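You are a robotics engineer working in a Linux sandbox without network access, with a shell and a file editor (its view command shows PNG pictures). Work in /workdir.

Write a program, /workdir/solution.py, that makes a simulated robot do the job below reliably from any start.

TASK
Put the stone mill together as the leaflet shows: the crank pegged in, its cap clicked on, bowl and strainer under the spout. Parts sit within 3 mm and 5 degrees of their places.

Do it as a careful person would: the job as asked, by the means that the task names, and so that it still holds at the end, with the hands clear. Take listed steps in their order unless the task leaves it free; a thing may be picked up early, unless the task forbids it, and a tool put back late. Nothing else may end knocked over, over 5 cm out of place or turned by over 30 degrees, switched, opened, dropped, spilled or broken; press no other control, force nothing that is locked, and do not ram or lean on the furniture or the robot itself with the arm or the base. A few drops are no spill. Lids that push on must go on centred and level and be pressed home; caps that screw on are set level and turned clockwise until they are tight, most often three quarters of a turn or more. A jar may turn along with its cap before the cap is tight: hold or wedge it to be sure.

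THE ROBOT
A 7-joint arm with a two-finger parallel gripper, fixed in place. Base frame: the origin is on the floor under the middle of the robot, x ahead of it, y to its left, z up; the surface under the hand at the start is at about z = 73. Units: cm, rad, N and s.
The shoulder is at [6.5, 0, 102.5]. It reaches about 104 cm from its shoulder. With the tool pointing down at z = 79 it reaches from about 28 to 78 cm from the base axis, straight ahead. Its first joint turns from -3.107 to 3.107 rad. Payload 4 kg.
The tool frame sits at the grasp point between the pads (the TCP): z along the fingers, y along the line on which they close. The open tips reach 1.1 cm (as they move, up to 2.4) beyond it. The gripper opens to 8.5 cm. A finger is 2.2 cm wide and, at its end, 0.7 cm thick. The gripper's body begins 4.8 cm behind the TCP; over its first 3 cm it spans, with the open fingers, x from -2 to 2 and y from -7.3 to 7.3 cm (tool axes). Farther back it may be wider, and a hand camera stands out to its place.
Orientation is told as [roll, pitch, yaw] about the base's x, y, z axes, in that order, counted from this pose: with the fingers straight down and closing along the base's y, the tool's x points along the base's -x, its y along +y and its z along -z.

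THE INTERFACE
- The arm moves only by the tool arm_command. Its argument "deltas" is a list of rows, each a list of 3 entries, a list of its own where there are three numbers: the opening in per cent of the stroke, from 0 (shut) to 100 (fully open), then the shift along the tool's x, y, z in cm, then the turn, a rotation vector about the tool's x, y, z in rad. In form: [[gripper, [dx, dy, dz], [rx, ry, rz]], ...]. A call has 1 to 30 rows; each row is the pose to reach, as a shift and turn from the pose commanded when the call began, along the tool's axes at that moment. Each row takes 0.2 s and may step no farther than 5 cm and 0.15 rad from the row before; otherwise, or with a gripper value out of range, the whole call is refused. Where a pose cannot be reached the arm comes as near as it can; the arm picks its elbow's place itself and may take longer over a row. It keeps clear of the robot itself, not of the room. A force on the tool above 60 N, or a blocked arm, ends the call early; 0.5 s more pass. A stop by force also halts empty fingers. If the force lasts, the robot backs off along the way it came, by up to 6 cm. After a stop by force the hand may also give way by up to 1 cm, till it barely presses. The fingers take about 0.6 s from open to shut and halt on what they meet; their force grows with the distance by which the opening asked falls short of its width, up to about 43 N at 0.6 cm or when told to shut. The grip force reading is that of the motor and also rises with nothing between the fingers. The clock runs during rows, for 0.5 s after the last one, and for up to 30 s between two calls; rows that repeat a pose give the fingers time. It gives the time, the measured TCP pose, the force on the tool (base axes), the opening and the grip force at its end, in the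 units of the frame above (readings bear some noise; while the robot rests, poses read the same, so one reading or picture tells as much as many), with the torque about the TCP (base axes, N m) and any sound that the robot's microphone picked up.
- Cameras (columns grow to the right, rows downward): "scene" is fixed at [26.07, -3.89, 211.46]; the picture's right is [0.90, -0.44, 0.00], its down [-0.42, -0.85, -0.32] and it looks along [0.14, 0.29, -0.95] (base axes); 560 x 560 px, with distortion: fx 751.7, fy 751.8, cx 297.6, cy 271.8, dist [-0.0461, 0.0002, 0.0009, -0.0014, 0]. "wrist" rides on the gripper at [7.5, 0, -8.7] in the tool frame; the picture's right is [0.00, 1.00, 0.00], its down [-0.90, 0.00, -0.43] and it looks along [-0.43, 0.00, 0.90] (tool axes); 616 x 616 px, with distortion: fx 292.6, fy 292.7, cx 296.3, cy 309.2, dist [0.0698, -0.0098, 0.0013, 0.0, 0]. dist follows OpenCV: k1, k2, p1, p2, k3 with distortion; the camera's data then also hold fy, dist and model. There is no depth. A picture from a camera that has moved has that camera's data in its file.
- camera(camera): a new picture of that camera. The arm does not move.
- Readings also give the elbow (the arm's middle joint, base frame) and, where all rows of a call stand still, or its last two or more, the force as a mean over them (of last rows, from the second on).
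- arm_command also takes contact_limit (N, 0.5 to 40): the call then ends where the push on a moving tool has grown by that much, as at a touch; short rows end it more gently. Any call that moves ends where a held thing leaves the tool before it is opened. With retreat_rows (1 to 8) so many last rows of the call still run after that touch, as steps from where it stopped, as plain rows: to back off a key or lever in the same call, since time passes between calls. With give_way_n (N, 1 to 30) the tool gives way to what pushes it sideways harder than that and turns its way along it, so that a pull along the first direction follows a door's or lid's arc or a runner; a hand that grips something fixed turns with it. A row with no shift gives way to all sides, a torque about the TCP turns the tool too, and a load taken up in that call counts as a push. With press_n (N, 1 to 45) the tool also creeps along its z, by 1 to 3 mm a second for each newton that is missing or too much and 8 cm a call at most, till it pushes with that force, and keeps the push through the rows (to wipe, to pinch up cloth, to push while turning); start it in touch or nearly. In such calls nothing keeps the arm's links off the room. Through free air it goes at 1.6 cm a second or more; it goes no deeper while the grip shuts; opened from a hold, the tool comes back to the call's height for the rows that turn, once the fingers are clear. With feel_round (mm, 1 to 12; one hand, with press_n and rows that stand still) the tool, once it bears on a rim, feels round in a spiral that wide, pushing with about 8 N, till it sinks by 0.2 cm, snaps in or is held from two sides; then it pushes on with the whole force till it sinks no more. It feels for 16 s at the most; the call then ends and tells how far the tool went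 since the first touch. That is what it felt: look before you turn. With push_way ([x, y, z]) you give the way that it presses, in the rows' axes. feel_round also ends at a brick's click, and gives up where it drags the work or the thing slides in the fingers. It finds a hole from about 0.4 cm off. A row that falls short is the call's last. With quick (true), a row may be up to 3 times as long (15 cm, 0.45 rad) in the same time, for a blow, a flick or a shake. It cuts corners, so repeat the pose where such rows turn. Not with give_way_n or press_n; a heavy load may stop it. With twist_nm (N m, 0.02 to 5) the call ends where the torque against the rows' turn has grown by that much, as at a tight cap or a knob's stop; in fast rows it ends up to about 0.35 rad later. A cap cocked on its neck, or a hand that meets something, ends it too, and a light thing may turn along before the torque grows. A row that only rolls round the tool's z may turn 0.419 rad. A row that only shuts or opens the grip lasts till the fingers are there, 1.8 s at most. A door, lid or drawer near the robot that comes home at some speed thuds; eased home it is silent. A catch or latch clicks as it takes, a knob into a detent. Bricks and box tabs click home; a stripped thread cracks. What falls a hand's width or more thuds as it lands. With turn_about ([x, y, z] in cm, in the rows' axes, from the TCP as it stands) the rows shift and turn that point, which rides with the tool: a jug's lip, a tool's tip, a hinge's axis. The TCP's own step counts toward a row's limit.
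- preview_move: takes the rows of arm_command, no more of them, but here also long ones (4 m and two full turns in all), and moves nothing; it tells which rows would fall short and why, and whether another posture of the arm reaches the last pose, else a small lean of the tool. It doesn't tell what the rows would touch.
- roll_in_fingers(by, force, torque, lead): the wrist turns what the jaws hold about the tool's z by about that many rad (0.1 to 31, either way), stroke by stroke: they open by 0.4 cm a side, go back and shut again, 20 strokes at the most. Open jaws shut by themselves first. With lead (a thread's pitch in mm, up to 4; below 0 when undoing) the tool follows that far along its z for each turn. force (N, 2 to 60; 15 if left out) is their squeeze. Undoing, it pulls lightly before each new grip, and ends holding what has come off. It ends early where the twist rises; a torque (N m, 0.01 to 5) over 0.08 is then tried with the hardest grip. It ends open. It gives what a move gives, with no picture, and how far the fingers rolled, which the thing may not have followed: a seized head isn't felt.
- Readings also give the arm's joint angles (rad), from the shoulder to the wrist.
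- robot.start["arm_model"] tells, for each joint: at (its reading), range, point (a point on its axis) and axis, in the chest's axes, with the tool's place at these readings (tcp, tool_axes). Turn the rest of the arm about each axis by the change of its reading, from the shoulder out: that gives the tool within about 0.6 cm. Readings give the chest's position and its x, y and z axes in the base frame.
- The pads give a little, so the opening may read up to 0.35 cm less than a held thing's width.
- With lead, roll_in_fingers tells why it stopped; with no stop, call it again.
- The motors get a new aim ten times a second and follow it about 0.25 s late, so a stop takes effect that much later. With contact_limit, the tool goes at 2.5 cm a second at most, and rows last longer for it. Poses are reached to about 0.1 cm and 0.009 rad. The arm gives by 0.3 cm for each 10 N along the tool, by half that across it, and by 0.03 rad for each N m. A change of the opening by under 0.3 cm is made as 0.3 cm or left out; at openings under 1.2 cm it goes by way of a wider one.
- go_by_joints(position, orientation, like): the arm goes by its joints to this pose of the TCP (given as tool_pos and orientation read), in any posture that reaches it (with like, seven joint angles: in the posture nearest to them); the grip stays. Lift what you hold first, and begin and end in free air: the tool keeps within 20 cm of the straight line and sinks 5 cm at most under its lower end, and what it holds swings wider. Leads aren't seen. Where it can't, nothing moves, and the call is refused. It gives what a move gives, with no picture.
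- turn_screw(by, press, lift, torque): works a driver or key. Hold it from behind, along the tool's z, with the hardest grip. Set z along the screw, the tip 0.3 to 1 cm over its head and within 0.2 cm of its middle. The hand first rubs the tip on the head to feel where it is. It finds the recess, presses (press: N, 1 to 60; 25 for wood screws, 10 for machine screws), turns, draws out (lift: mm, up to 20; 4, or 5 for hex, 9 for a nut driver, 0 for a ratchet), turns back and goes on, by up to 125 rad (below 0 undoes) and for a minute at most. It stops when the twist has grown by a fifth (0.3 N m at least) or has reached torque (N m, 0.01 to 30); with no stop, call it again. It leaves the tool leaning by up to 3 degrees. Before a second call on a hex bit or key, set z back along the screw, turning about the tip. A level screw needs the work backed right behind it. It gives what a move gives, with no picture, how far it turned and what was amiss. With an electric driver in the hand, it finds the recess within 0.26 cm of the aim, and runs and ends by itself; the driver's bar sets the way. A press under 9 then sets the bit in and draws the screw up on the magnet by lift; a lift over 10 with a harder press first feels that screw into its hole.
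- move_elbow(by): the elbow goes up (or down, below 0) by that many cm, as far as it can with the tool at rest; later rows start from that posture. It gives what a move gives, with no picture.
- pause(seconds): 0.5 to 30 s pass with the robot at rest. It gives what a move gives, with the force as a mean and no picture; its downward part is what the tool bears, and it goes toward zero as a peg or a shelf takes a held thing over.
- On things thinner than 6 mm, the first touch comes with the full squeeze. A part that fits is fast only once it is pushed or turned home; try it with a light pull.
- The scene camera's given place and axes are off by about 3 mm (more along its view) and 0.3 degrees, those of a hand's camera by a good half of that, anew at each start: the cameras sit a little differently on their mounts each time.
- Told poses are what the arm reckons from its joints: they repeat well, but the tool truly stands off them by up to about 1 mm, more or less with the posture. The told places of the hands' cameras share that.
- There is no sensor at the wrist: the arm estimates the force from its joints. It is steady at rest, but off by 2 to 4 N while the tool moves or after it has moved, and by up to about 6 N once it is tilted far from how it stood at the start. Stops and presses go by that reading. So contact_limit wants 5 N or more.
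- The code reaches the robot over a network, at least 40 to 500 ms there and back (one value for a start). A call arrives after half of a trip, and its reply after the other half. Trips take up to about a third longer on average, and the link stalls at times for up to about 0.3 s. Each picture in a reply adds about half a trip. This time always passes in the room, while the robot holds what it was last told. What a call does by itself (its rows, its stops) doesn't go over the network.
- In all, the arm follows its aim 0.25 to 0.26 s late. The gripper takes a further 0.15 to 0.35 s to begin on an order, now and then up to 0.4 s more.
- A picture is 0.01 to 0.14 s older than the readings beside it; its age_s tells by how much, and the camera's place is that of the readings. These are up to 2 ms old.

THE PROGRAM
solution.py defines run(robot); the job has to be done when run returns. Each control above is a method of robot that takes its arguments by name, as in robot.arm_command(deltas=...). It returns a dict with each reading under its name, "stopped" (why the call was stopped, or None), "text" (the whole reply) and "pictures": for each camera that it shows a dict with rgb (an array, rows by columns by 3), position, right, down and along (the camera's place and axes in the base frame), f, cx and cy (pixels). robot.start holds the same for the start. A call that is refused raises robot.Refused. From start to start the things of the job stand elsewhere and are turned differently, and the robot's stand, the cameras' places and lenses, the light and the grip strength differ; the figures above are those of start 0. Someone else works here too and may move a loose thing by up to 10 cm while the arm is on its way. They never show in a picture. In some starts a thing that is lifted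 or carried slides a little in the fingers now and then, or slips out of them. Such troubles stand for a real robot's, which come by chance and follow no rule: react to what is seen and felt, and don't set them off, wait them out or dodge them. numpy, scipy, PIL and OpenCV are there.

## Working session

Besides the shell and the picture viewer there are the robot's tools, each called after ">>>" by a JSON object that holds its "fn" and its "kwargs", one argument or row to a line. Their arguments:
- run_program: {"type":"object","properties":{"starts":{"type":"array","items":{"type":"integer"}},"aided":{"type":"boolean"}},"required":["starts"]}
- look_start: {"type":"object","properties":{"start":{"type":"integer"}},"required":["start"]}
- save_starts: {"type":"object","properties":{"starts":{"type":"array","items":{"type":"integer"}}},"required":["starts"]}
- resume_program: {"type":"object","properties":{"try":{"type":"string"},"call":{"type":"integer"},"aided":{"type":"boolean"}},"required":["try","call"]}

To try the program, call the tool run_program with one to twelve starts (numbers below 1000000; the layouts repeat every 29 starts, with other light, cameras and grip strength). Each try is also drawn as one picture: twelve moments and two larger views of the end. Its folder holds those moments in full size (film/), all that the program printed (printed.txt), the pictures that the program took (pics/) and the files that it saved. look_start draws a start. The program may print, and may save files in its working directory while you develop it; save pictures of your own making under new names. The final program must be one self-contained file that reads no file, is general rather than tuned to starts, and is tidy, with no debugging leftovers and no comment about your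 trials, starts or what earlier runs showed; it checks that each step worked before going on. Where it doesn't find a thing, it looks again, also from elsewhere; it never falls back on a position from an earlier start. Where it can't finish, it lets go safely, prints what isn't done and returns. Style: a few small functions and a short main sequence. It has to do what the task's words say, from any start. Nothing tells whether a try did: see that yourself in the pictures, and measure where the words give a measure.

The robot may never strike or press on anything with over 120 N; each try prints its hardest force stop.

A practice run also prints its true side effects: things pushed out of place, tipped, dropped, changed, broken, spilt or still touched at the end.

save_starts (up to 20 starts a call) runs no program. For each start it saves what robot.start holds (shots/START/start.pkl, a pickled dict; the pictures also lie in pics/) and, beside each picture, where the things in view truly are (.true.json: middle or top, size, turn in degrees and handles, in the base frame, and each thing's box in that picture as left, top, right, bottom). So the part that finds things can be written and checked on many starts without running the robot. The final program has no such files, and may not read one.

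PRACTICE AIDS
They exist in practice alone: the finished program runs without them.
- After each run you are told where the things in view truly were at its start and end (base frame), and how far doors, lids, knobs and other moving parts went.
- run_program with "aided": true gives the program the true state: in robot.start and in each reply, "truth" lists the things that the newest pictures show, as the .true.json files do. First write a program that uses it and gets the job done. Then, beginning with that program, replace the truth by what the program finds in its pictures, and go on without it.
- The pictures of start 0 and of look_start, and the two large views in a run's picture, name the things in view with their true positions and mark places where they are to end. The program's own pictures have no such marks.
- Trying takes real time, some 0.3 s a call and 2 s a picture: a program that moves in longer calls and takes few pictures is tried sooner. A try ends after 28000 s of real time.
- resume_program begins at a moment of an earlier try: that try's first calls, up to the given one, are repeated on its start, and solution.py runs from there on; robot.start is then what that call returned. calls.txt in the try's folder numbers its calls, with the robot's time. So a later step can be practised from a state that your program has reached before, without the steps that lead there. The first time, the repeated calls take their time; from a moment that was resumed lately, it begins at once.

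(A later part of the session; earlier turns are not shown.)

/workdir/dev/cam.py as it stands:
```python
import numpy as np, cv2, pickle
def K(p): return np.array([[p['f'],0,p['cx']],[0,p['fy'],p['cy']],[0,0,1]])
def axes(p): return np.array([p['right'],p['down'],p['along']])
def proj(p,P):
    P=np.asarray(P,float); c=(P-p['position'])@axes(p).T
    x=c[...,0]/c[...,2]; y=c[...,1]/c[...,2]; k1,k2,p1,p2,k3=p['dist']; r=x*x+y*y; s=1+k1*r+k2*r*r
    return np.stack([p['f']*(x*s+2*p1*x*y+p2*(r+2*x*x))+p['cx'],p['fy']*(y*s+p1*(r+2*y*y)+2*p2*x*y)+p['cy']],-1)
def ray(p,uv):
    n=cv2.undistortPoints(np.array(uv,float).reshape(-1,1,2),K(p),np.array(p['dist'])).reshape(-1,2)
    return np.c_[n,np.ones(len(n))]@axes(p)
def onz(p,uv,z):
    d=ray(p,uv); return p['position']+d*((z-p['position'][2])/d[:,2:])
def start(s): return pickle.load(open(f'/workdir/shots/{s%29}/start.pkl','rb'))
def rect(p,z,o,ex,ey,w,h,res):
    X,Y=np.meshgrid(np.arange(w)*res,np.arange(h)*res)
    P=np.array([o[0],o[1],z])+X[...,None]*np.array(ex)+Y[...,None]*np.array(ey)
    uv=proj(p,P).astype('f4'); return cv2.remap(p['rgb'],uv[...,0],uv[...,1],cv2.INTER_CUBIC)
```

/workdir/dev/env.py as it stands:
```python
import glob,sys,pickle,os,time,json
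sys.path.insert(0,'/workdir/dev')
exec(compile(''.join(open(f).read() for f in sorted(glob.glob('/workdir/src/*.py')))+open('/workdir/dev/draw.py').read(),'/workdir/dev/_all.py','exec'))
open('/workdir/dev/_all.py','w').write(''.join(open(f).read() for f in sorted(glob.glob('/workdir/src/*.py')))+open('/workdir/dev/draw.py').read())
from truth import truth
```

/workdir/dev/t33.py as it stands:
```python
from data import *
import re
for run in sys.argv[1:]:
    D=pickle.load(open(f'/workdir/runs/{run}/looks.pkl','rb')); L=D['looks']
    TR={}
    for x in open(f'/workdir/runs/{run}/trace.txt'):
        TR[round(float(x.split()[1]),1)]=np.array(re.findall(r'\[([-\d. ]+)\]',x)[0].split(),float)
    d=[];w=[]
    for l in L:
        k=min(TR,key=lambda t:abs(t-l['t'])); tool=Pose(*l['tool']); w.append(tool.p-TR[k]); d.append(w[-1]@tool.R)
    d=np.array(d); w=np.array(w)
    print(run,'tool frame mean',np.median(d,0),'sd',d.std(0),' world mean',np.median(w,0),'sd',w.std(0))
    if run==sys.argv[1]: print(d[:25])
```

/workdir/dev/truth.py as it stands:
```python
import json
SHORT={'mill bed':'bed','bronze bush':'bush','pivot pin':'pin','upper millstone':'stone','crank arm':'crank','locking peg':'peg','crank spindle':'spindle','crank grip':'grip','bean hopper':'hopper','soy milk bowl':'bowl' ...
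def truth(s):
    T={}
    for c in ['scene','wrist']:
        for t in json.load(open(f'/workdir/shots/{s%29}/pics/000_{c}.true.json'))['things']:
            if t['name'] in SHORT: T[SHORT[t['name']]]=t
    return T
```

```bash
cd /workdir/dev && python3 t33.py 038_start91 038_start84 038_start86 038_start87 038_start93 038_start94 038_start79 038_start80 038_start81; cat ../runs/040_start91/printed.txt | head -60; cat ../src/a_geometry.py
```

```text
038_start91 tool frame mean [0.14 0.02 0.01] sd [0.04 0.05 0.03]  world mean [0.12 0.09 0.  ] sd [0.05 0.04 0.03]
[[ 0.2   0.02  0.05]
 [ 0.14  0.05  0.07]
 [ 0.2  -0.02  0.03]
 [ 0.21 -0.03  0.05]
 [ 0.19  0.05  0.03]
 [ 0.16 -0.   -0.01]
 [ 0.16  0.01 -0.02]
 [ 0.15 -0.01  0.02]
 [ 0.14 -0.01  0.03]
 [ 0.14  0.03  0.03]
 [ 0.16 -0.01 -0.  ]
 [ 0.15 -0.01 -0.01]
 [ 0.15  0.06 -0.03]
 [ 0.13  0.04 -0.03]
 [ 0.16  0.03  0.04]
 [ 0.16  0.02  0.04]
 [ 0.16  0.02 -0.02]
 [ 0.15  0.03  0.01]
 [ 0.14 -0.01 -0.01]
 [ 0.13  0.07  0.02]
 [ 0.14  0.05  0.01]
 [ 0.1   0.04 -0.03]
 [ 0.14  0.07  0.01]
 [ 0.03  0.03  0.01]
 [ 0.04  0.05  0.01]]
038_start84 tool frame mean [-0.14 -0.03 -0.01] sd [0.04 0.06 0.02]  world mean [-0.13 -0.05  0.  ] sd [0.03 0.06 0.03]
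038_start86 tool frame mean [-0.09 -0.03  0.02] sd [0.03 0.03 0.02]  world mean [-0.09 -0.02 -0.03] sd [0.04 0.03 0.02]
038_start87 tool frame mean [-0.04  0.05  0.03] sd [0.03 0.03 0.02]  world mean [-0.   -0.07 -0.03] sd [0.03 0.03 0.02]
038_start93 tool frame mean [-0.11 -0.01 -0.01] sd [0.03 0.03 0.02]  world mean [-0.1  -0.05  0.  ] sd [0.03 0.04 0.02]
038_start94 tool frame mean [-0.03  0.12 -0.02] sd [0.04 0.03 0.02]  world mean [ 0.06 -0.11  0.02] sd [0.03 0.03 0.02]
038_start79 tool frame mean [ 0.14 -0.04  0.03] sd [0.05 0.05 0.03]  world mean [ 0.08  0.12 -0.  ] sd [0.04 0.04 0.03]
038_start80 tool frame mean [0.1  0.01 0.01] sd [0.04 0.04 0.02]  world mean [0.08 0.08 0.01] sd [0.03 0.03 0.02]
038_start81 tool frame mean [-0.04 -0.09  0.01] sd [0.04 0.03 0.02]  world mean [-0.09  0.02 -0.01] sd [0.03 0.03 0.02]
start [47.87, 25.69, 105.57] [0.0, 0.0, 0.0] mount [ 7.43  0.03 -8.85] [-0.348 -0.35   1.542]
first mount [ 7.43  0.   -8.85] [0.    0.001 0.001] cam [ 40.44  25.69 114.42] read [47.87, 25.69, 105.57] [0.0, 0.0, 0.0] None
['stopped', 'text', 'taken', 'truth', 'pictures'] taken
pause mount [ 7.43  0.02 -8.85] [-0. -0.  0.] cam [ 40.45  25.69 114.42] read [47.88, 25.67, 105.57] [0.0, 0.0, 0.0] None
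pause mount [ 7.43  0.03 -8.85] [-0. -0.  0.] cam [ 40.45  25.7  114.42] read [47.88, 25.67, 105.57] [0.0, 0.0, 0.0] None
still mount [ 7.43  0.03 -8.85] [ 0. -0.  0.] cam [ 40.45  25.7  114.42] read [47.88, 25.67, 105.57] [0.0, 0.0, 0.0] None
up mount [ 7.51  0.06 -8.86] [-0. -0.  0.] cam [ 40.39  25.71 117.39] read [47.9, 25.65, 108.53] [0.0, 0.0, 0.0] None
pause mount [ 7.5   0.06 -8.85] [ 0. -0.  0.] cam [ 40.4   25.71 117.39] read [47.9, 25.65, 108.54] [0.0, 0.0, 0.0] None
turn mount [ 7.442  0.001 -8.855] [-0.001  0.001  0.   ] cam [ 42.19  20.87 117.35] read [47.9, 25.67, 108.51] [0.001, -0.002, 0.698] None
turn mount [ 7.437 -0.054 -8.872] [-0.002  0.002 -0.001] cam [ 45.59  18.48 117.25] read [47.72, 25.67, 108.43] [0.003, -0.007, 1.272] None
turn mount [ 7.43   0.004 -8.872] [ 0.001 -0.    -0.001] cam [ 41.39  21.62 117.24] read [47.7, 25.66, 108.42] [-0.005, -0.007, 0.576] None
turn mount [ 7.427  0.014 -8.877] [0.    0.    0.001] cam [ 40.25  26.66 117.24] read [47.69, 25.66, 108.43] [-0.004, -0.009, -0.127] None
shift mount [ 7.428  0.044 -8.842] [-0.    -0.002  0.001] cam [ 44.32  26.68 117.19] read [51.74, 25.66, 108.4] [-0.004, -0.007, -0.126] None
pause mount [ 7.43   0.042 -8.847] [-0.     0.     0.001] cam [ 44.29  26.67 117.19] read [51.73, 25.65, 108.41] [-0.004, -0.009, -0.126] None
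shift mount [ 7.465  0.15  -8.868] [-0.001 -0.    -0.   ] cam [ 40.26  26.75 117.23] read [47.72, 25.61, 108.43] [-0.004, -0.009, -0.127] None
pause mount [ 7.435  0.081 -8.858] [-0.     0.     0.001] cam [ 40.27  26.75 117.22] read [47.71, 25.69, 108.43] [-0.004, -0.009, -0.126] None
shift mount [ 7.419  0.033 -8.827] [-0.001 -0.     0.001] cam [ 40.29  21.66 117.19] read [47.72, 20.65, 108.43] [-0.004, -0.009, -0.126] None
pause mount [ 7.41   0.044 -8.837] [-0.     0.     0.001] cam [ 40.3   21.68 117.19] read [47.72, 20.66, 108.42] [-0.004, -0.009, -0.126] None
shift mount [ 7.452  0.041 -8.838] [-0.002  0.     0.001] cam [ 40.3   26.71 117.24] read [47.76, 25.67, 108.47] [-0.006, -0.009, -0.126] None
pause mount [ 7.452  0.059 -8.848] [-0.     0.     0.001] cam [ 40.3   26.69 117.25] read [47.76, 25.65, 108.47] [-0.004, -0.009, -0.126] None
"""Puts the stone mill together in the order of its leaflet. Units: cm, rad, N."""
import re
from collections import Counter, defaultdict, namedtuple
from contextlib import suppress
from functools import cached_property, lru_cache

import cv2
import numpy as np
from scipy import ndimage
from scipy.spatial import KDTree
from scipy.spatial.transform import Rotation

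X, Y, UP = np.eye(3)
TABLE = 73.0


# ---------------------------------------------------------------- geometry

def unit(v):
    return v / (np.linalg.norm(v, axis=-1, keepdims=True) + 1e-12)


def spin(vector):
    return Rotation.from_rotvec(vector).as_matrix()


def turn_of(matrix):
    return Rotation.from_matrix(matrix).as_rotvec()


def heading(angle):
    return np.array([np.cos(angle), np.sin(angle), 0.0])


def wrap(angle):
    return (angle + np.pi) % (2 * np.pi) - np.pi


def around(count):
    return np.arange(count) * 2 * np.pi / count


def spread(points, count):
    """So many of the points, each as far as can be from those before it."""
    chosen = [points[KDTree(points).query(points.mean(0))[1]]]
    while len(chosen) < count:
        chosen.append(points[KDTree(chosen).query(points)[0].argmax()])
    return np.array(chosen)


class Pose:
    """A frame. pose(points) maps points out of it, a * b chains, pose + v shifts."""

    def __init__(self, p=(0, 0, 0), R=np.eye(3)):
        self.p, self.R = np.array(p, float), np.array(R, float)

    def __call__(self, points):
        return np.asarray(points, float) @ self.R.T + self.p

    def __mul__(self, other):
        return Pose(self(other.p), self.R @ other.R)

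    def __add__(self, shift):
        return Pose(self.p + shift, self.R)

    def inv(self):
        return Pose(-self.R.T @ self.p, self.R.T)

    def nudged(self, step):
        return Pose(self.p + step[:3], spin(step[3:]) @ self.R)

    def turned(self, vector, about):
        return Pose(about + spin(vector) @ (self.p - about), spin(vector) @ self.R)

    @property
    def yaw(self):
        return np.arctan2(self.R[1, 0], self.R[0, 0])

    @property
    def tilt(self):
        return np.arccos(np.clip(self.R[2, 2], -1, 1))


def upright(p, yaw=0.0):
    return Pose(p, spin(UP * yaw))


def hand(p, yaw, lean=0.0):
    """Tool pose, fingers down, with the camera side toward yaw and the tips leaning to it."""
    return Pose(p, spin(UP * yaw) @ np.diag([1.0, -1, -1]) @ spin(Y * lean))


FACETS = np.array([heading(a) * np.cos(e) + UP * np.sin(e) for a in around(16)
                   for e in np.radians([-55, -27, 0, 27, 55])] + [UP, -UP])


class Solid:
    """A convex piece: its corner points, and planes that enclose them."""

    def __init__(self, points, colour=None):
        self.points, self.colour = np.array(points, float), colour
        self.bounds = (self.points @ FACETS.T).max(0)
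        self.middle = (self.points.max(0) + self.points.min(0)) / 2
        self.radius = np.linalg.norm(self.points - self.middle, axis=1).max()

    def stretch(self, start, rays, margin=0.0):
        """Where each line start + t * ray enters and leaves the solid, swollen by the margin."""
        slope = rays @ FACETS.T + 1e-9
        meet = (self.bounds + margin - start @ FACETS.T) / slope
        return np.where(slope < 0, meet, -np.inf).max(-1), np.where(slope > 0, meet, np.inf).min(-1)

    def hides(self, eye, points, margin):
        """Which points lie behind the solid as seen from the eye."""
        rays = points - eye
        hidden = np.linalg.norm(np.cross(unit(rays), self.middle - eye), axis=1) < self.radius + margin
        if hidden.any():
            enter, leave = self.stretch(eye, rays[hidden], margin)
            hidden[hidden] = enter.clip(0) < leave.clip(None, 1)
        return hidden

    def filling(self, spacing):
        """A lattice of points that fills the solid."""
        axes = [np.linspace(a, b, int((b - a) / spacing) + 2) for a, b in zip(self.points.min(0), self.points.max(0))]
        points = np.stack(np.meshgrid(*axes), -1).reshape(-1, 3)
        return points[(points @ FACETS.T - self.bounds).max(1) < 0.01]


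def ring(radius, z, x=0.0, y=0.0, count=64):
    a = around(count)
    return np.c_[x + radius * np.cos(a), y + radius * np.sin(a), np.full(count, z)]


def lathe(colour, *profile):
    return Solid(np.vstack([ring(r, z) for r, z in profile]), colour)


def pit(radius, z, x=0.0):
    """The dark mouth of a hole in a top face, or in the bottom face if z is 0."""
    return Solid(np.vstack([ring(radius, z + out if z else -out, x) for out in (0.03, 0.04)]), "dark")


def slab(colour, x0, x1, half, z0, z1, corner=0.15, bevel=0.1):
    levels = ((z0, bevel), (z0 + bevel, 0), (z1 - bevel, 0), (z1, bevel))
    return Solid(np.vstack([ring(corner - cut, z, x, y, 12) for z, cut in levels
                            for x in (x0 + corner, x1 - corner)
                            for y in (corner - half, half - corner)]), colour)
```

```bash
cd /workdir && cat src/c_vision.py src/b_things.py
```

```text
# ---------------------------------------------------------------- measuring in pictures

# Each material's stretch, and its width, in the plane of log(R/G) and log(B/G) counted from the table's green.
COLOURS = {"table": ((0, -0.04), (0, 0.04), 0.045), "grey": ((0.15, 0.27), (0.22, 0.18), 0.04),
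           "blue": ((0.03, 0.42), (-0.25, 0.65), 0.09), "pale": ((0.28, -0.03), (0.45, -0.27), 0.045),
           "wood": ((0.44, 0.03), (0.62, -0.28), 0.04), "bronze": ((0.42, -0.42), (0.5, -1.1), 0.1),
           "red": ((0.62, 0.16), (0.95, -0.05), 0.1)}


class View:
    """A picture of the wrist camera, with the tool's pose and opening as it was taken."""

    def __init__(self, picture, tool, mount, width):
        self.rgb = picture["rgb"].astype(np.float32)
        self.tool, self.eye = tool, tool * mount
        self.focal = np.array([picture["f"], picture["fy"]])
        self.centre = np.array([picture["cx"], picture["cy"]])
        self.dist = np.array(picture["dist"], float)
        self.blinds = [(solid, tool) for solid in gripper(round(width, 1))[:7]]

    @cached_property
    def chances(self):
        """For each material, a picture of the chance that a pixel shows it."""
        light = np.log(cv2.GaussianBlur(self.rgb, (0, 0), 0.7) + 6)
        tint = light[..., ::2] - light[..., 1:2]
        green = (tint[..., 0] < -0.02) & (tint[..., 1] < -0.12) & (light[..., 1] > 3.5)
        tint -= np.median(tint[green], 0) if green.mean() > 0.01 else (-0.13, -0.28)
        likely = {}
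        for name, (start, end, width) in COLOURS.items():
            off, along = tint - np.float32(start), np.float32(end) - np.float32(start)
            off -= (off @ along / (along @ along)).clip(0, 1)[..., None] * along
            likely[name] = (1 + (off ** 2).sum(2) / (6 * width ** 2)) ** -4
        total = sum(likely.values()) + 0.01
        chances = {name: value / total for name, value in likely.items()}
        bright = light.mean(2)
        darker = cv2.resize(cv2.medianBlur((bright[::4, ::4] * 40).astype(np.uint8), 25), bright.shape) / 40 - bright
        chances["dark"] = np.float32((darker - 0.3) / 0.4).clip(0, 1)
        patches = ndimage.label(chances["red"] > 0.5)[0]
        chances["card"] = np.float32((patches > 0) & (np.bincount(patches.ravel())[patches] > 10000))
        if chances["card"].any():
            duller = np.average(light[..., 0], weights=chances["card"]) - light[..., 0]
            chances["red"] *= 1 - chances["card"] * (1.6 - 4 * duller).clip(0, 1)
        chances["grey"] += chances["blue"] * (bright > 5.1)
        stony = np.percentile(bright[chances["grey"] >= 0.5 * chances["grey"].max()], 90)
        chances["gleam"] = cv2.dilate(chances["grey"] * (7 * (bright - stony) - 0.7).clip(0, 1), np.ones((3, 3)))
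        chances["steel"] = chances["grey"]
        return chances

    def flat(self, points):
        local = (points - self.eye.p) @ self.eye.R
        return local[..., :2] / np.maximum(local[..., 2:], 0.1)

    def project(self, points):
        x, y = np.moveaxis(self.flat(points), -1, 0)
        k1, k2, p1, p2 = self.dist[:4]
        r = np.minimum(x * x + y * y, 4)
        gain = 1 + k1 * r + k2 * r * r
        return np.stack([x * gain + 2 * p1 * x * y + p2 * (r + 2 * x * x),
                         y * gain + p1 * (r + 2 * y * y) + 2 * p2 * x * y], -1) * self.focal + self.centre

    def sees(self, points, others=()):
        """Which points are in the picture, and behind neither the gripper nor the others."""
        pixels = self.project(points)
        seen = ((pixels > 4) & (pixels < len(self.rgb) - 5)).all(1)
        for solid, pose in self.blinds + list(others):
            back = pose.inv()
            seen &= ~solid.hides(back(self.eye.p), back(points), 0.02)
        return seen


def sample(image, pixels):
    pixels = pixels.astype(np.float32)
    return cv2.remap(image, pixels[..., 0], pixels[..., 1], cv2.INTER_CUBIC, borderMode=cv2.BORDER_REPLICATE)


def lookup(image, pixels):
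    """The image at these pixels, and whether they lie in it."""
    index = np.rint(pixels).astype(int)
    kept = index.clip(0, len(image) - 1)
    return image[kept[..., 1], kept[..., 0]], (kept == index).all(-1)


def contour(points, flat):
    """Evenly spaced points round the outline of convex points that project to flat, and its outward normals."""
    order = cv2.convexHull(flat.astype(np.float32), returnPoints=False)[:, 0]
    order = np.r_[order, order[0]]
    run = np.r_[0, np.cumsum(np.linalg.norm(np.diff(flat[order], axis=0), axis=1))] + 1e-9
    at = np.linspace(0, run[-1], int(np.clip(run[-1] / 1.5, 16, 300)), endpoint=False)
    columns = np.c_[points, flat][order].T
    before, here, after = (np.column_stack([np.interp((at + d) % run[-1], run, column) for column in columns])
                           for d in (-1, 0, 1))
    along = unit((after - before)[:, 3:])
    return here[:, :3], np.c_[along[:, 1], -along[:, 0]]


def outline(view, shape, pose, others=()):
    """The points of a thing's edges that the view shows, their normals and the colour within them."""
    found, eye = [], pose.inv()(view.eye.p)
    for piece in list(shape.solids) + list(shape.marks):
        solid = isinstance(piece, Solid)
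        points = piece.points if solid else piece
        points, normals = contour(points, view.flat(pose(points)) * view.focal)
        nearer = points + 0.15 * unit(eye - points)
        keep = view.sees(pose(nearer), others)
        for own in shape.solids:
            if own is not piece:
                keep &= ~own.hides(eye, nearer, 0.0)
                if solid and own.colour == piece.colour:
                    keep &= ~own.hides(eye, points + 3 * unit(points - eye), 0.03)
        found.append((points[keep], normals[keep], np.full(keep.sum(), piece.colour if solid else None, object)))
    return [np.concatenate(column) for column in zip(*found)]


def nearest_edges(view, pixels, normals, colours, reach):
    """Offset along each normal to the likeliest edge, best one where the colour ends, and that edge's strength."""
    steps = np.arange(-reach - 1.5, reach + 1.6, 0.5)
    lines = pixels[:, None] + steps[:, None] * normals[:, None]
    strips = ndimage.gaussian_filter1d(sample(view.rgb, lines), 1.5, axis=0)
    own = np.zeros(lines.shape[:2])
    for colour in set(colours) - {None}:
        own[colours == colour] = sample(view.chances[colour], lines[colours == colour])
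    ending = -7.5 * ndimage.gaussian_filter1d(own, 3, axis=1, order=1, mode="nearest")
    slope = 2 * ndimage.gaussian_filter1d(strips, 1.2, axis=1, order=1)
    grey = slope.mean(2, keepdims=True)
    edge = np.sqrt(grey[..., 0] ** 2 + 4 * ((slope - grey) ** 2).sum(2))
    if reach > 8:
        edge = 10 * ending.clip(0)
    peaks = edge * (edge == ndimage.maximum_filter1d(edge, 3, axis=1))
    peaks[:, :2] = peaks[:, -2:] = 0
    appeal = np.sqrt(peaks) * (1 + 2 * ending.clip(-0.25, 1)) * np.exp(-0.5 * (steps / reach) ** 2)
    best = appeal.argmax(1).clip(1, len(steps) - 2)
    rows = np.arange(len(best))
    a, b, c = (edge[rows, best + d] for d in (-1, 0, 1))
    return steps[best] + 0.25 * np.clip((a - c) / (a - 2 * b + c - 1e-6), -1, 1), peaks[rows, best]


def fit(views, shape, pose, slack, others=(), reaches=(8, 5, 3, 2, 2)):
    """Lays a thing's outline onto the pictures' edges.

    The rows of slack are the shifts and turns that the pose is likely to be off by.
    Returns the pose and the share of the outline that has an edge under it.
    """
    slack = np.diag(slack) if np.ndim(slack) == 1 else np.array(slack)
    amounts = np.zeros(len(slack))
    for reach in reaches:
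        now, rows = pose.nudged(amounts @ slack), []
        for view in views:
            points, normals, colours = outline(view, shape, now, others)
            if len(points) >= 8:
                pixels = view.project(now(points))
                moves = [((view.project(now.nudged(s * 1e-3)(points)) - pixels) * normals).sum(1) * 1e3
                         for s in slack]
                rows.append(np.column_stack(moves + list(nearest_edges(view, pixels, normals, colours, reach))))
        if not rows:
            return pose, 0.0
        rows = np.vstack(rows)
        moves, offsets, trust = rows[:, :-2], rows[:, -2], np.minimum(rows[:, -1] / 6, 1) ** 2
        step = np.zeros(len(slack))
        for scale in reach / np.arange(1, 5):
            weighted = moves.T * trust / (1 + ((offsets - moves @ step) / scale) ** 2) ** 2 / 4
            step = np.linalg.solve(weighted @ moves + np.eye(len(slack)), weighted @ offsets - amounts)
        amounts += step
    return pose.nudged(amounts @ slack), float(np.mean((trust > 0.3) & (abs(offsets - moves @ step) < 1)))


def calibrate(pictures, mount, width):
    """The wrist camera's true place on the tool, from where it shows the open finger pads."""
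    views = [View(picture, Pose(), mount, width) for picture in pictures]
    for view in views:
        view.blinds = [(Solid([[x, side * (width / 2 + y), z] for x in (-wide, wide) for y in (near, 2) for z in span]),
                        Pose()) for side in (-1, 1)
                       for wide, near, span in ((1.2, 0.6, (0.1, -3)), (1.3, -0.1, (-2.4, -4)))]
    pose, _ = fit(views, Shape(gripper(width)[:2]), Pose(), [0.3, 0.3, 0.4, 0.003, 0.003, 0.003])
    return pose.inv() * mount


# ---------------------------------------------------------------- the things

Shape = namedtuple("Shape", "solids marks", defaults=[()])

# Each thing stands on z = 0 of its frame. Marks are the rims of holes and steps.
SHAPES = {
    "bed": Shape([slab("wood", -9.5, 20.5, 8.8, 0, 2, 1, 0.15),
                  lathe("grey", (8.05, 7.8), (8.35, 8.1), (8.35, 11), (7.95, 11.4)),
                  lathe("grey", (4.98, 11), (4.98, 11.8)),
                  slab("grey", 7, 11.6, 1.73, 9, 11.4, 0.3, 0.2)],
                 [ring(4.98, 11.8), ring(1.05, 11.8), ring(2.5, 2, 14.7),
                  slab(None, -9.45, 20.45, 8.75, 1.95, 1.95, 1, 0).points]),
    "block": Shape([slab("wood", -9, 9, 2.5, 0, 2.4, 0.4), pit(1.2, 2.4, 6.4)], [ring(0.45, 2.4, -2.8)]),
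    "bush": Shape([lathe("bronze", (0.9, 0), (1, 0.1), (1, 2.1), (0.9, 2.2))],
                  [ring(0.6, 0), ring(0.6, 2.2)]),
    "pin": Shape([lathe("steel", (0.4, 0), (0.5, 0.1), (0.5, 4.3), (0.4, 4.4)),
                  lathe("grey", (0.4, -0.01), (0.4, 0)), lathe("grey", (0.4, 4.4), (0.4, 4.41))]),
    "stone": Shape([lathe("grey", (4.85, 0), (5, 0.15), (5, 5.2), (4.8, 5.4)),
                    pit(1.2, 5.4, 2.7), pit(0.44, 5.4, -3.55), pit(1.2, 0, 2.7), pit(1.1, 0)],
                   [np.array([[-4.9, y, z] for y in (-1.03, 1.03) for z in (2.2, 4.25)])]),
    "crank": Shape([slab("pale", -4.4, 1.77, 1.3, 0, 1.95, 0.25), slab("pale", 1.4, 4.4, 0.97, 0, 1.95)],
                   [ring(0.72, 1.95, -3), ring(0.5, 1.95, 3.17)]),
    "peg": Shape([lathe("red", (0.3, 0), (0.38, 0.08), (0.38, 3.08)),
                  lathe("red", (0.79, 3.08), (0.79, 4.1), (0.62, 4.28))]),
    "spindle": Shape([lathe("pale", (0.5, 0), (0.6, 0.1), (0.6, 1.8)),
                      lathe("pale", (1, 1.8), (1, 2.25)),
                      lathe("pale", (0.6, 2.25), (0.6, 8), (0.5, 8.1))]),
    "grip": Shape([lathe("red", (1.12, 0), (1.3, 0.18), (1.3, 4.82), (1.12, 5))],
                  [ring(0.79, 0), ring(0.79, 5)]),
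    "cap": Shape([lathe("pale", (1.09, 0), (1.09, 1.28), (0.88, 1.5)), pit(0.63, 0)]),
    "hopper": Shape([lathe("pale", (1.08, 0), (1.08, 1.2)),
                     lathe("pale", (1.48, 1.2), (2.69, 3.6), (2.69, 4.6))], [ring(2.4, 4.6)]),
    "bowl": Shape([lathe("blue", (2.3, 0), (3.95, 2.2), (4.35, 4.2))]),
    "strainer": Shape([lathe("steel", (1.8, 0), (3.5, 2), (3.5, 2.1)),
                       lathe("steel", (4.56, 2.05), (4.56, 2.19)),
                       slab("pale", 4.35, 7.55, 0.8, 2.07, 2.95)], [ring(3.6, 2.19)]),
}
ROUND = ("bush", "pin", "peg", "spindle", "grip", "cap", "hopper", "bowl")
DISHES = ("bowl", "strainer")
REVERSIBLE = ("bush", "pin", "grip", "crank")

# The ways a thing can rest on a flat top, as turns in degrees about its x and y.
RESTS = {"stone": [(0, 0), (180, 0)], "crank": [(0, 0), (90, 0), (0, -90)],
         "bush": [(0, 0), (0, 90)], "pin": [(0, 0), (0, 90)], "grip": [(0, 0), (0, 90)],
         "peg": [(0, 0), (0, 82), (0, 180)], "spindle": [(0, 0), (0, 94)],
         "cap": [(0, 0), (0, 90), (0, 180)], "hopper": [(0, 0), (0, 25), (0, 66), (0, 88), (0, 180)],
         "bowl": [(0, 0), (0, 180)], "strainer": [(0, 0), (0, 20), (0, 173)]}

# The things in the order in which they are best found, and the block's holes for some of them.
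THINGS = ("bed", "block", "strainer", "stone", "bowl", "crank", "hopper",
          "spindle", "grip", "bush", "cap", "peg", "pin")
HOMES = {"pin": Pose([-7, 0, 0.4]), "spindle": Pose([1.4, 0, 0.6]), "hopper": Pose([6.4, 0, 1.2])}

# How the crank hangs in its socket once it is let go.
SAG = Pose(UP * -0.08).turned(-0.02 * Y, np.array([1.77, 0, 1]))

Part = namedtuple("Part", "name parent place depth width tips waist way", defaults=[None, -UP])

# In the leaflet's order. place: in the parent's frame. depth: how far the part goes in, along way.
# width: between the fingers. tips: how high over the part's foot they end. waist: where to hold it to turn it over.
PARTS = [
    Part("bush", "bed", Pose([0, 0, 10.4]), 1.4, 2.0, 1.55, 1.25),
    Part("pin", "bush", Pose(), 2.2, 1.0, 2.6, 2.4),
    Part("stone", "bed", Pose([0, 0, 11.8]), 3.0, 7.2, 3.2),
    Part("crank", "stone", Pose([-6.72, 0, 2.27]) * SAG, 2.7, 2.6, 0.35, 0.97, X),
    Part("peg", "stone", Pose([-3.55, 0, 2.5]), 2.9, 1.58, 3.25, 3.6),
    Part("spindle", "crank", Pose([-3, 0, 0.1]), 1.85, 1.2, 4.4, 4.6),
    Part("grip", "spindle", Pose([0, 0, 2.28]), 5.85, 2.6, 2.4, 2.5),
    Part("cap", "spindle", Pose([0, 0, 7.35]), 0.8, 2.18, 0.35, 1.0),
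    Part("hopper", "stone", Pose([2.7, 0, 4.2]), 1.2, 5.38, 2.9, 4.1),
    Part("bowl", "bed", Pose([14.7, 0, 1.55]), 0.5, 0.4, 2.4),
    Part("strainer", "bowl", Pose([0, 0, 2.2]), 2.1, 1.6, 1.3),
]
PART = {part.name: part for part in PARTS}

# Parts that could leave their places again, each with the later part that hides or locks it.
UNSECURED = {"strainer": None, "bowl": "strainer", "hopper": None, "grip": "cap", "spindle": "grip",
             "peg": None, "crank": "peg", "pin": "stone", "bush": "pin"}

# The stone is held with one finger in its feed hole. The other is across the stone, or here on the near rim.
STONE_BY_RIM = PART["stone"]._replace(width=1.8, tips=3.6)


@lru_cache(None)
def corners(name):
    return np.vstack([solid.points for solid in SHAPES[name].solids])


def middle(name):
    return (corners(name).max(0) + corners(name).min(0)) / 2


def coloured(name, pose):
    """The solids of a thing whose colours can be relied on. The pin mirrors things, and gleams only on top."""
    solids = SHAPES[name].solids
    return solids if name != "pin" else solids[1:] if abs(pose.R[2, 2]) > 0.7 else solids[:1]


@lru_cache(None)
def resting_poses(name):
    """The thing in each way that it can rest on z = 0, with its middle over the origin."""
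    poses = [Pose(R=spin(np.radians([*rest, 0]))) for rest in RESTS.get(name, [(0, 0)])]
    return [pose + -np.r_[pose(middle(name))[:2], pose(corners(name))[:, 2].min()] for pose in poses]


def directions(name, rest, count):
    """The turns about the vertical that make a difference to a thing that rests so."""
    return around(1 if name in ROUND and abs(rest.R[2, 2]) > 0.999 else count)


def equivalents(name, pose, flips=False):
    """The poses in which a thing fills the same space as in this one."""
    poses = [pose, pose * Pose().turned(np.pi * X, middle(name))][:1 + (flips and name in REVERSIBLE)]
    if name not in ROUND:
        return poses
    return [each * upright([0, 0, 0], np.arctan2(each.R[2, 1], each.R[2, 0]) + yaw)
            for each in poses for yaw in around(24)]


def turned_like(name, pose, model):
    """The pose that fills the same space as this one and is turned most like the model."""
    pose = min(equivalents(name, pose, flips=True), key=lambda each: (model.inv() * each).tilt)
    return pose * upright([0, 0, 0], (pose.inv() * model).yaw) if name in ROUND else pose


def tip_reach(width):
    """How far the finger tips stand beyond the TCP at this opening."""
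    return 2.4 - 1.3 * (width / 8.5) ** 2


@lru_cache(None)
def gripper(width):
    """Solids in the tool frame: the two pads, the linkage, the body and the camera."""
    tip = tip_reach(width)
    face = np.vstack([ring(0.49, 0, x, tip - 0.49, 16)[:, :2] for x in (-0.61, 0.61)]
                     + [[[-1.1, tip - 3.75], [1.1, tip - 3.75]]])
    pads = [Solid([[x, side * (width / 2 + y), z] for x, z in face for y in (0, 0.66)])
            for side in (-1, 1)]
    knuckle = [(0.5, 1.9), (0.85, 1.9), (3.1, 4.9), (3.1, 5.6), (0.5, 5.6)]
    links = [Solid([[x, side * (width / 2 + y), tip - back] for x in (-1.35, 1.35)
                    for y, back in knuckle]) for side in (-1, 1)]
    links += [Solid([[x, side * y, z] for x in (-2, 2) for y, z in
                     ((width / 2 + 0.3, tip - 4), (width / 2 + 3.1, tip - 5), (6.3, -7), (0.6, -7))])
              for side in (-1, 1)]
    return pads + links + [slab(None, -2, 2, 4, -8, -4.8),
                           lathe(None, (4.4, -36), (4.4, -8.5)),
                           slab(None, 4, 10.2, 2, -14, -8.3), slab(None, 4, 8.2, 4.8, -18, -14.5)]


@lru_cache(None)
def gripper_points(width):
    """Points all over the gripper: those of the pads, of the linkage and body, and of the wrist and camera."""
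    solids = gripper(width)
    return [np.vstack([np.vstack([spread(solid.points, 12), solid.filling(spacing)]) for solid in group])
            for group, spacing in ((solids[:2], 0.8), (solids[2:7], 1.3), (solids[7:], 2.0))]
```

```bash
cd /workdir && head -8 runs/038_start91/trace.txt | cut -c1-200; ls runs/038_start91 runs/038_start91/pics | head -40; cat runs/038_start91/pics/000_wrist.json; echo; cat runs/040_start91/pics/000_wrist.json; echo;  cat runs/040_start84/printed.txt
```

```text
0 0.0 [ 47.87  25.69 105.57] F [0. 0. 0.] T [0. 0. 0.] w 8.52  q [ 0.3   0.48 -0.41  1.25  0.19  1.46  2.44]
1 7.8 [ 29.99  22.68 105.83] F [ 1.  -1.7 -0.7] T [0.24 0.03 0.09] w 8.52  q [ 0.73 -0.24 -0.01  2.12 -0.01  0.83  0.02]
2 9.3 [ 29.97  22.7  105.85] F [ 0.5 -1.3 -0.3] T [ 0.21 -0.1  -0.01] w 8.52  q [ 0.73 -0.24 -0.02  2.12 -0.    0.83  0.01]
3 12.0 [ 19.28  30.04 105.94] F [-0.2  0.8  1.4] T [-0.11 -0.19 -0.24] w 8.52  q [ 0.91 -0.25 -0.17  2.11 -0.1   0.84  0.12]
4 16.6 [ 38.43   5.02 105.54] F [ 0.5  0.  -0.1] T [ 0.02 -0.07 -0.19] w 8.52  q [ 0.44 -0.26  0.23  2.13  0.1   0.83 -0.11]
5 21.4 [ 56.18  21.78 106.  ] F [ 1.  -1.6 -0.3] T [ 0.14  0.08 -0.11] w 8.52  q [ 0.54  0.28  0.17  1.58 -0.07  0.86  0.06]
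6 26.3 [ 32.55  47.61 106.1 ] F [0.3 0.5 1.2] T [-0.1  -0.04 -0.15] w 8.52  q [ 1.01  0.27 -0.07  1.59  0.03  0.84 -0.03]
7 56.6 [49.7  19.71 88.3 ] F [0.8 0.7 2.2] T [-0.22 -0.26 -0.04] w 8.52  q [ 0.53  0.57  0.16  1.65 -0.11  0.94  0.05]
runs/038_start91:
calls.txt
dbg0.png
dbg1.png
film
film.png
log.txt
looks.pkl
pics
printed.txt
solution.py
trace.txt

runs/038_start91/pics:
000_scene.json
000_scene.png
000_wrist.json
000_wrist.png
004_wrist.json
004_wrist.png
006_wrist.json
006_wrist.png
009_wrist.json
009_wrist.png
011_wrist.json
011_wrist.png
014_wrist.json
014_wrist.png
017_wrist.json
017_wrist.png
020_wrist.json
020_wrist.png
029_wrist.json
029_wrist.png
030_wrist.json
030_wrist.png
032_wrist.json
032_wrist.png
037_wrist.json
037_wrist.png
{"position": [40.44, 25.72, 114.42], "right": [0.0003, 1.0, -0.0017], "down": [0.9025, 0.0005, 0.4306], "along": [0.4306, -0.0016, -0.9025], "f": 292.6, "cx": 296.3, "cy": 309.2, "fy": 292.7, "dist": [0.0698, -0.0098, 0.0013, 0.0, 0], "model": "radial", "age_s": 0.025}
{"position": [40.44, 25.72, 114.42], "right": [0.0003, 1.0, -0.0017], "down": [0.9025, 0.0005, 0.4306], "along": [0.4306, -0.0016, -0.9025], "f": 292.6, "cx": 296.3, "cy": 309.2, "fy": 292.7, "dist": [0.0698, -0.0098, 0.0013, 0.0, 0], "model": "radial", "age_s": 0.025}
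start [19.75, 41.51, 105.12] [0.0, 0.0, 0.002] mount [ 7.59   0.005 -8.86 ] [-0.348 -0.348  1.542]
first mount [ 7.59  -0.005 -8.85 ] [ 0.  0. -0.] cam [ 12.16  41.49 113.97] read [19.75, 41.51, 105.12] [0.0, 0.0, 0.002] None
['stopped', 'text', 'taken', 'truth', 'pictures'] taken
pause mount [ 7.59  0.   -8.86] [ 0.    -0.    -0.002] cam [ 12.18  41.5  113.98] read [19.77, 41.5, 105.12] [0.0, 0.0, 0.0] None
pause mount [ 7.59   0.015 -8.86 ] [0. 0. 0.] cam [ 12.18  41.5  113.98] read [19.77, 41.5, 105.12] [0.0, 0.0, 0.002] None
still mount [ 7.59   0.015 -8.86 ] [ 0. -0.  0.] cam [ 12.18  41.5  113.98] read [19.77, 41.5, 105.12] [0.0, 0.0, 0.002] None
up mount [ 7.59  -0.025 -8.84 ] [ 0. -0.  0.] cam [ 12.16  41.46 116.99] read [19.75, 41.5, 108.15] [0.0, 0.0, 0.002] None
pause mount [ 7.59  -0.035 -8.85 ] [0. 0. 0.] cam [ 12.16  41.46 116.98] read [19.75, 41.51, 108.13] [0.0, 0.0, 0.002] None
turn mount [ 7.558  0.036 -8.865] [-0.     0.001 -0.001] cam [ 13.95  36.62 117.01] read [19.77, 41.47, 108.16] [0.003, -0.002, 0.696] None
turn mount [ 7.564  0.083 -8.86 ] [-0.002 -0.     0.001] cam [ 18.4   34.09 116.95] read [19.77, 41.53, 108.09] [-0.002, 0.0, 1.402] None
turn mount [ 7.589  0.027 -8.87 ] [-0.002  0.001 -0.001] cam [ 13.93  36.69 117.  ] read [19.75, 41.56, 108.13] [-0.004, 0.0, 0.705] None
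turn mount [ 7.607 -0.036 -8.877] [ 0.001  0.    -0.001] cam [ 12.2   41.5  116.98] read [19.78, 41.53, 108.08] [-0.005, 0.003, 0.005] None
shift mount [ 7.615 -0.03  -8.882] [ 0.001 -0.001 -0.001] cam [ 16.2   41.51 116.99] read [23.77, 41.48, 108.07] [-0.005, 0.005, -0.002] None
pause mount [ 7.577 -0.04  -8.887] [ 0.001  0.001 -0.001] cam [ 16.19  41.51 116.99] read [23.74, 41.49, 108.08] [-0.005, 0.003, -0.002] None
shift mount [ 7.577  0.    -8.887] [ 0.     0.001 -0.001] cam [ 12.23  41.5  117.  ] read [19.78, 41.44, 108.09] [-0.005, 0.003, -0.002] None
pause mount [ 7.597 -0.01  -8.887] [ 0.001  0.001 -0.001] cam [ 12.23  41.5  116.99] read [19.8, 41.45, 108.08] [-0.005, 0.003, -0.002] None
shift mount [ 7.597  0.011 -8.847] [ 0.     0.001 -0.001] cam [ 12.24  36.55 116.96] read [19.81, 36.48, 108.09] [-0.005, 0.003, -0.002] None
pause mount [ 7.587  0.001 -8.857] [ 0.001  0.001 -0.001] cam [ 12.24  36.56 116.96] read [19.8, 36.5, 108.08] [-0.005, 0.003, -0.002] None
shift mount [ 7.605 -0.067 -8.849] [-0.001 -0.    -0.001] cam [ 12.2   41.51 116.95] read [19.77, 41.5, 108.07] [-0.007, 0.004, -0.002] None
pause mount [ 7.607 -0.029 -8.837] [ 0.001  0.001 -0.001] cam [ 12.2   41.5  116.96] read [19.78, 41.47, 108.1] [-0.005, 0.003, -0.002] None
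```

```bash
cd /workdir && grep -n "told_mount" runs/038_start91/solution.py; cat runs/038_start91/pics/004_wrist.json; echo; head -12 runs/038_start91/calls.txt; cat dev/data.py | head -40
```

```text
562:        self.mount = self.told_mount = self.pose.inv() * eye_of(robot.start["pictures"]["wrist"])
626:        self.pose = eye_of(picture) * self.told_mount.inv()
{"position": [32.28, 24.95, 117.04], "right": [0.6874, -0.7263, 0.0073], "down": [-0.7263, -0.6873, 0.0115], "along": [-0.0034, -0.0133, -0.9999], "f": 292.6, "cx": 296.3, "cy": 309.2, "fy": 292.7, "dist": [0.0698, -0.0098, 0.0013, 0.0, 0], "model": "radial", "age_s": 0.047}
1 7.8 s go_by_joints
2 9.3 s arm_command
3 9.5 s camera
4 12.0 s arm_command
5 12.2 s camera
6 16.6 s arm_command
7 16.7 s camera
8 21.4 s arm_command
9 21.5 s camera
10 26.3 s arm_command
11 26.4 s camera
12 56.6 s arm_command
from env import *
from cam import start
from truth import SHORT
NOMINAL_MOUNT = Pose([7.54, 0, -8.82], [[0, -0.903, -0.4297], [1, 0, 0], [0, -0.4297, 0.903]])
def tp(t,n):
    yaw=np.radians(t['yaw']); return upright(np.array([*t['centre'][:2],t['foot_top_z'][0]])-{'bed':5.5,'strainer':1.5}.get(n,0)*heading(yaw),yaw)
def eye_of(c): return Pose(c['position'],spin(turn_of(np.array([c["right"], c["down"], c["along"]]).T)))
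def survey_data(s):
    L=pickle.load(open(f'/workdir/runs/008_start{s}/log.pkl','rb')); w=L[0][1]; m=calibrate([l[0] for l in L[:3]],NOMINAL_MOUNT,w)
    T={n:tp(t,n) for n,t in truth(s).items() if n in SHAPES}
    for l in L[:5]:
        for t in l[6] or []:
            n=SHORT.get(t['name'])
            if n in SHAPES: T[n]=tp(t,n)
    return [View(l[0],eye_of(l[0])*NOMINAL_MOUNT.inv(),m,w) for l in L],T
```

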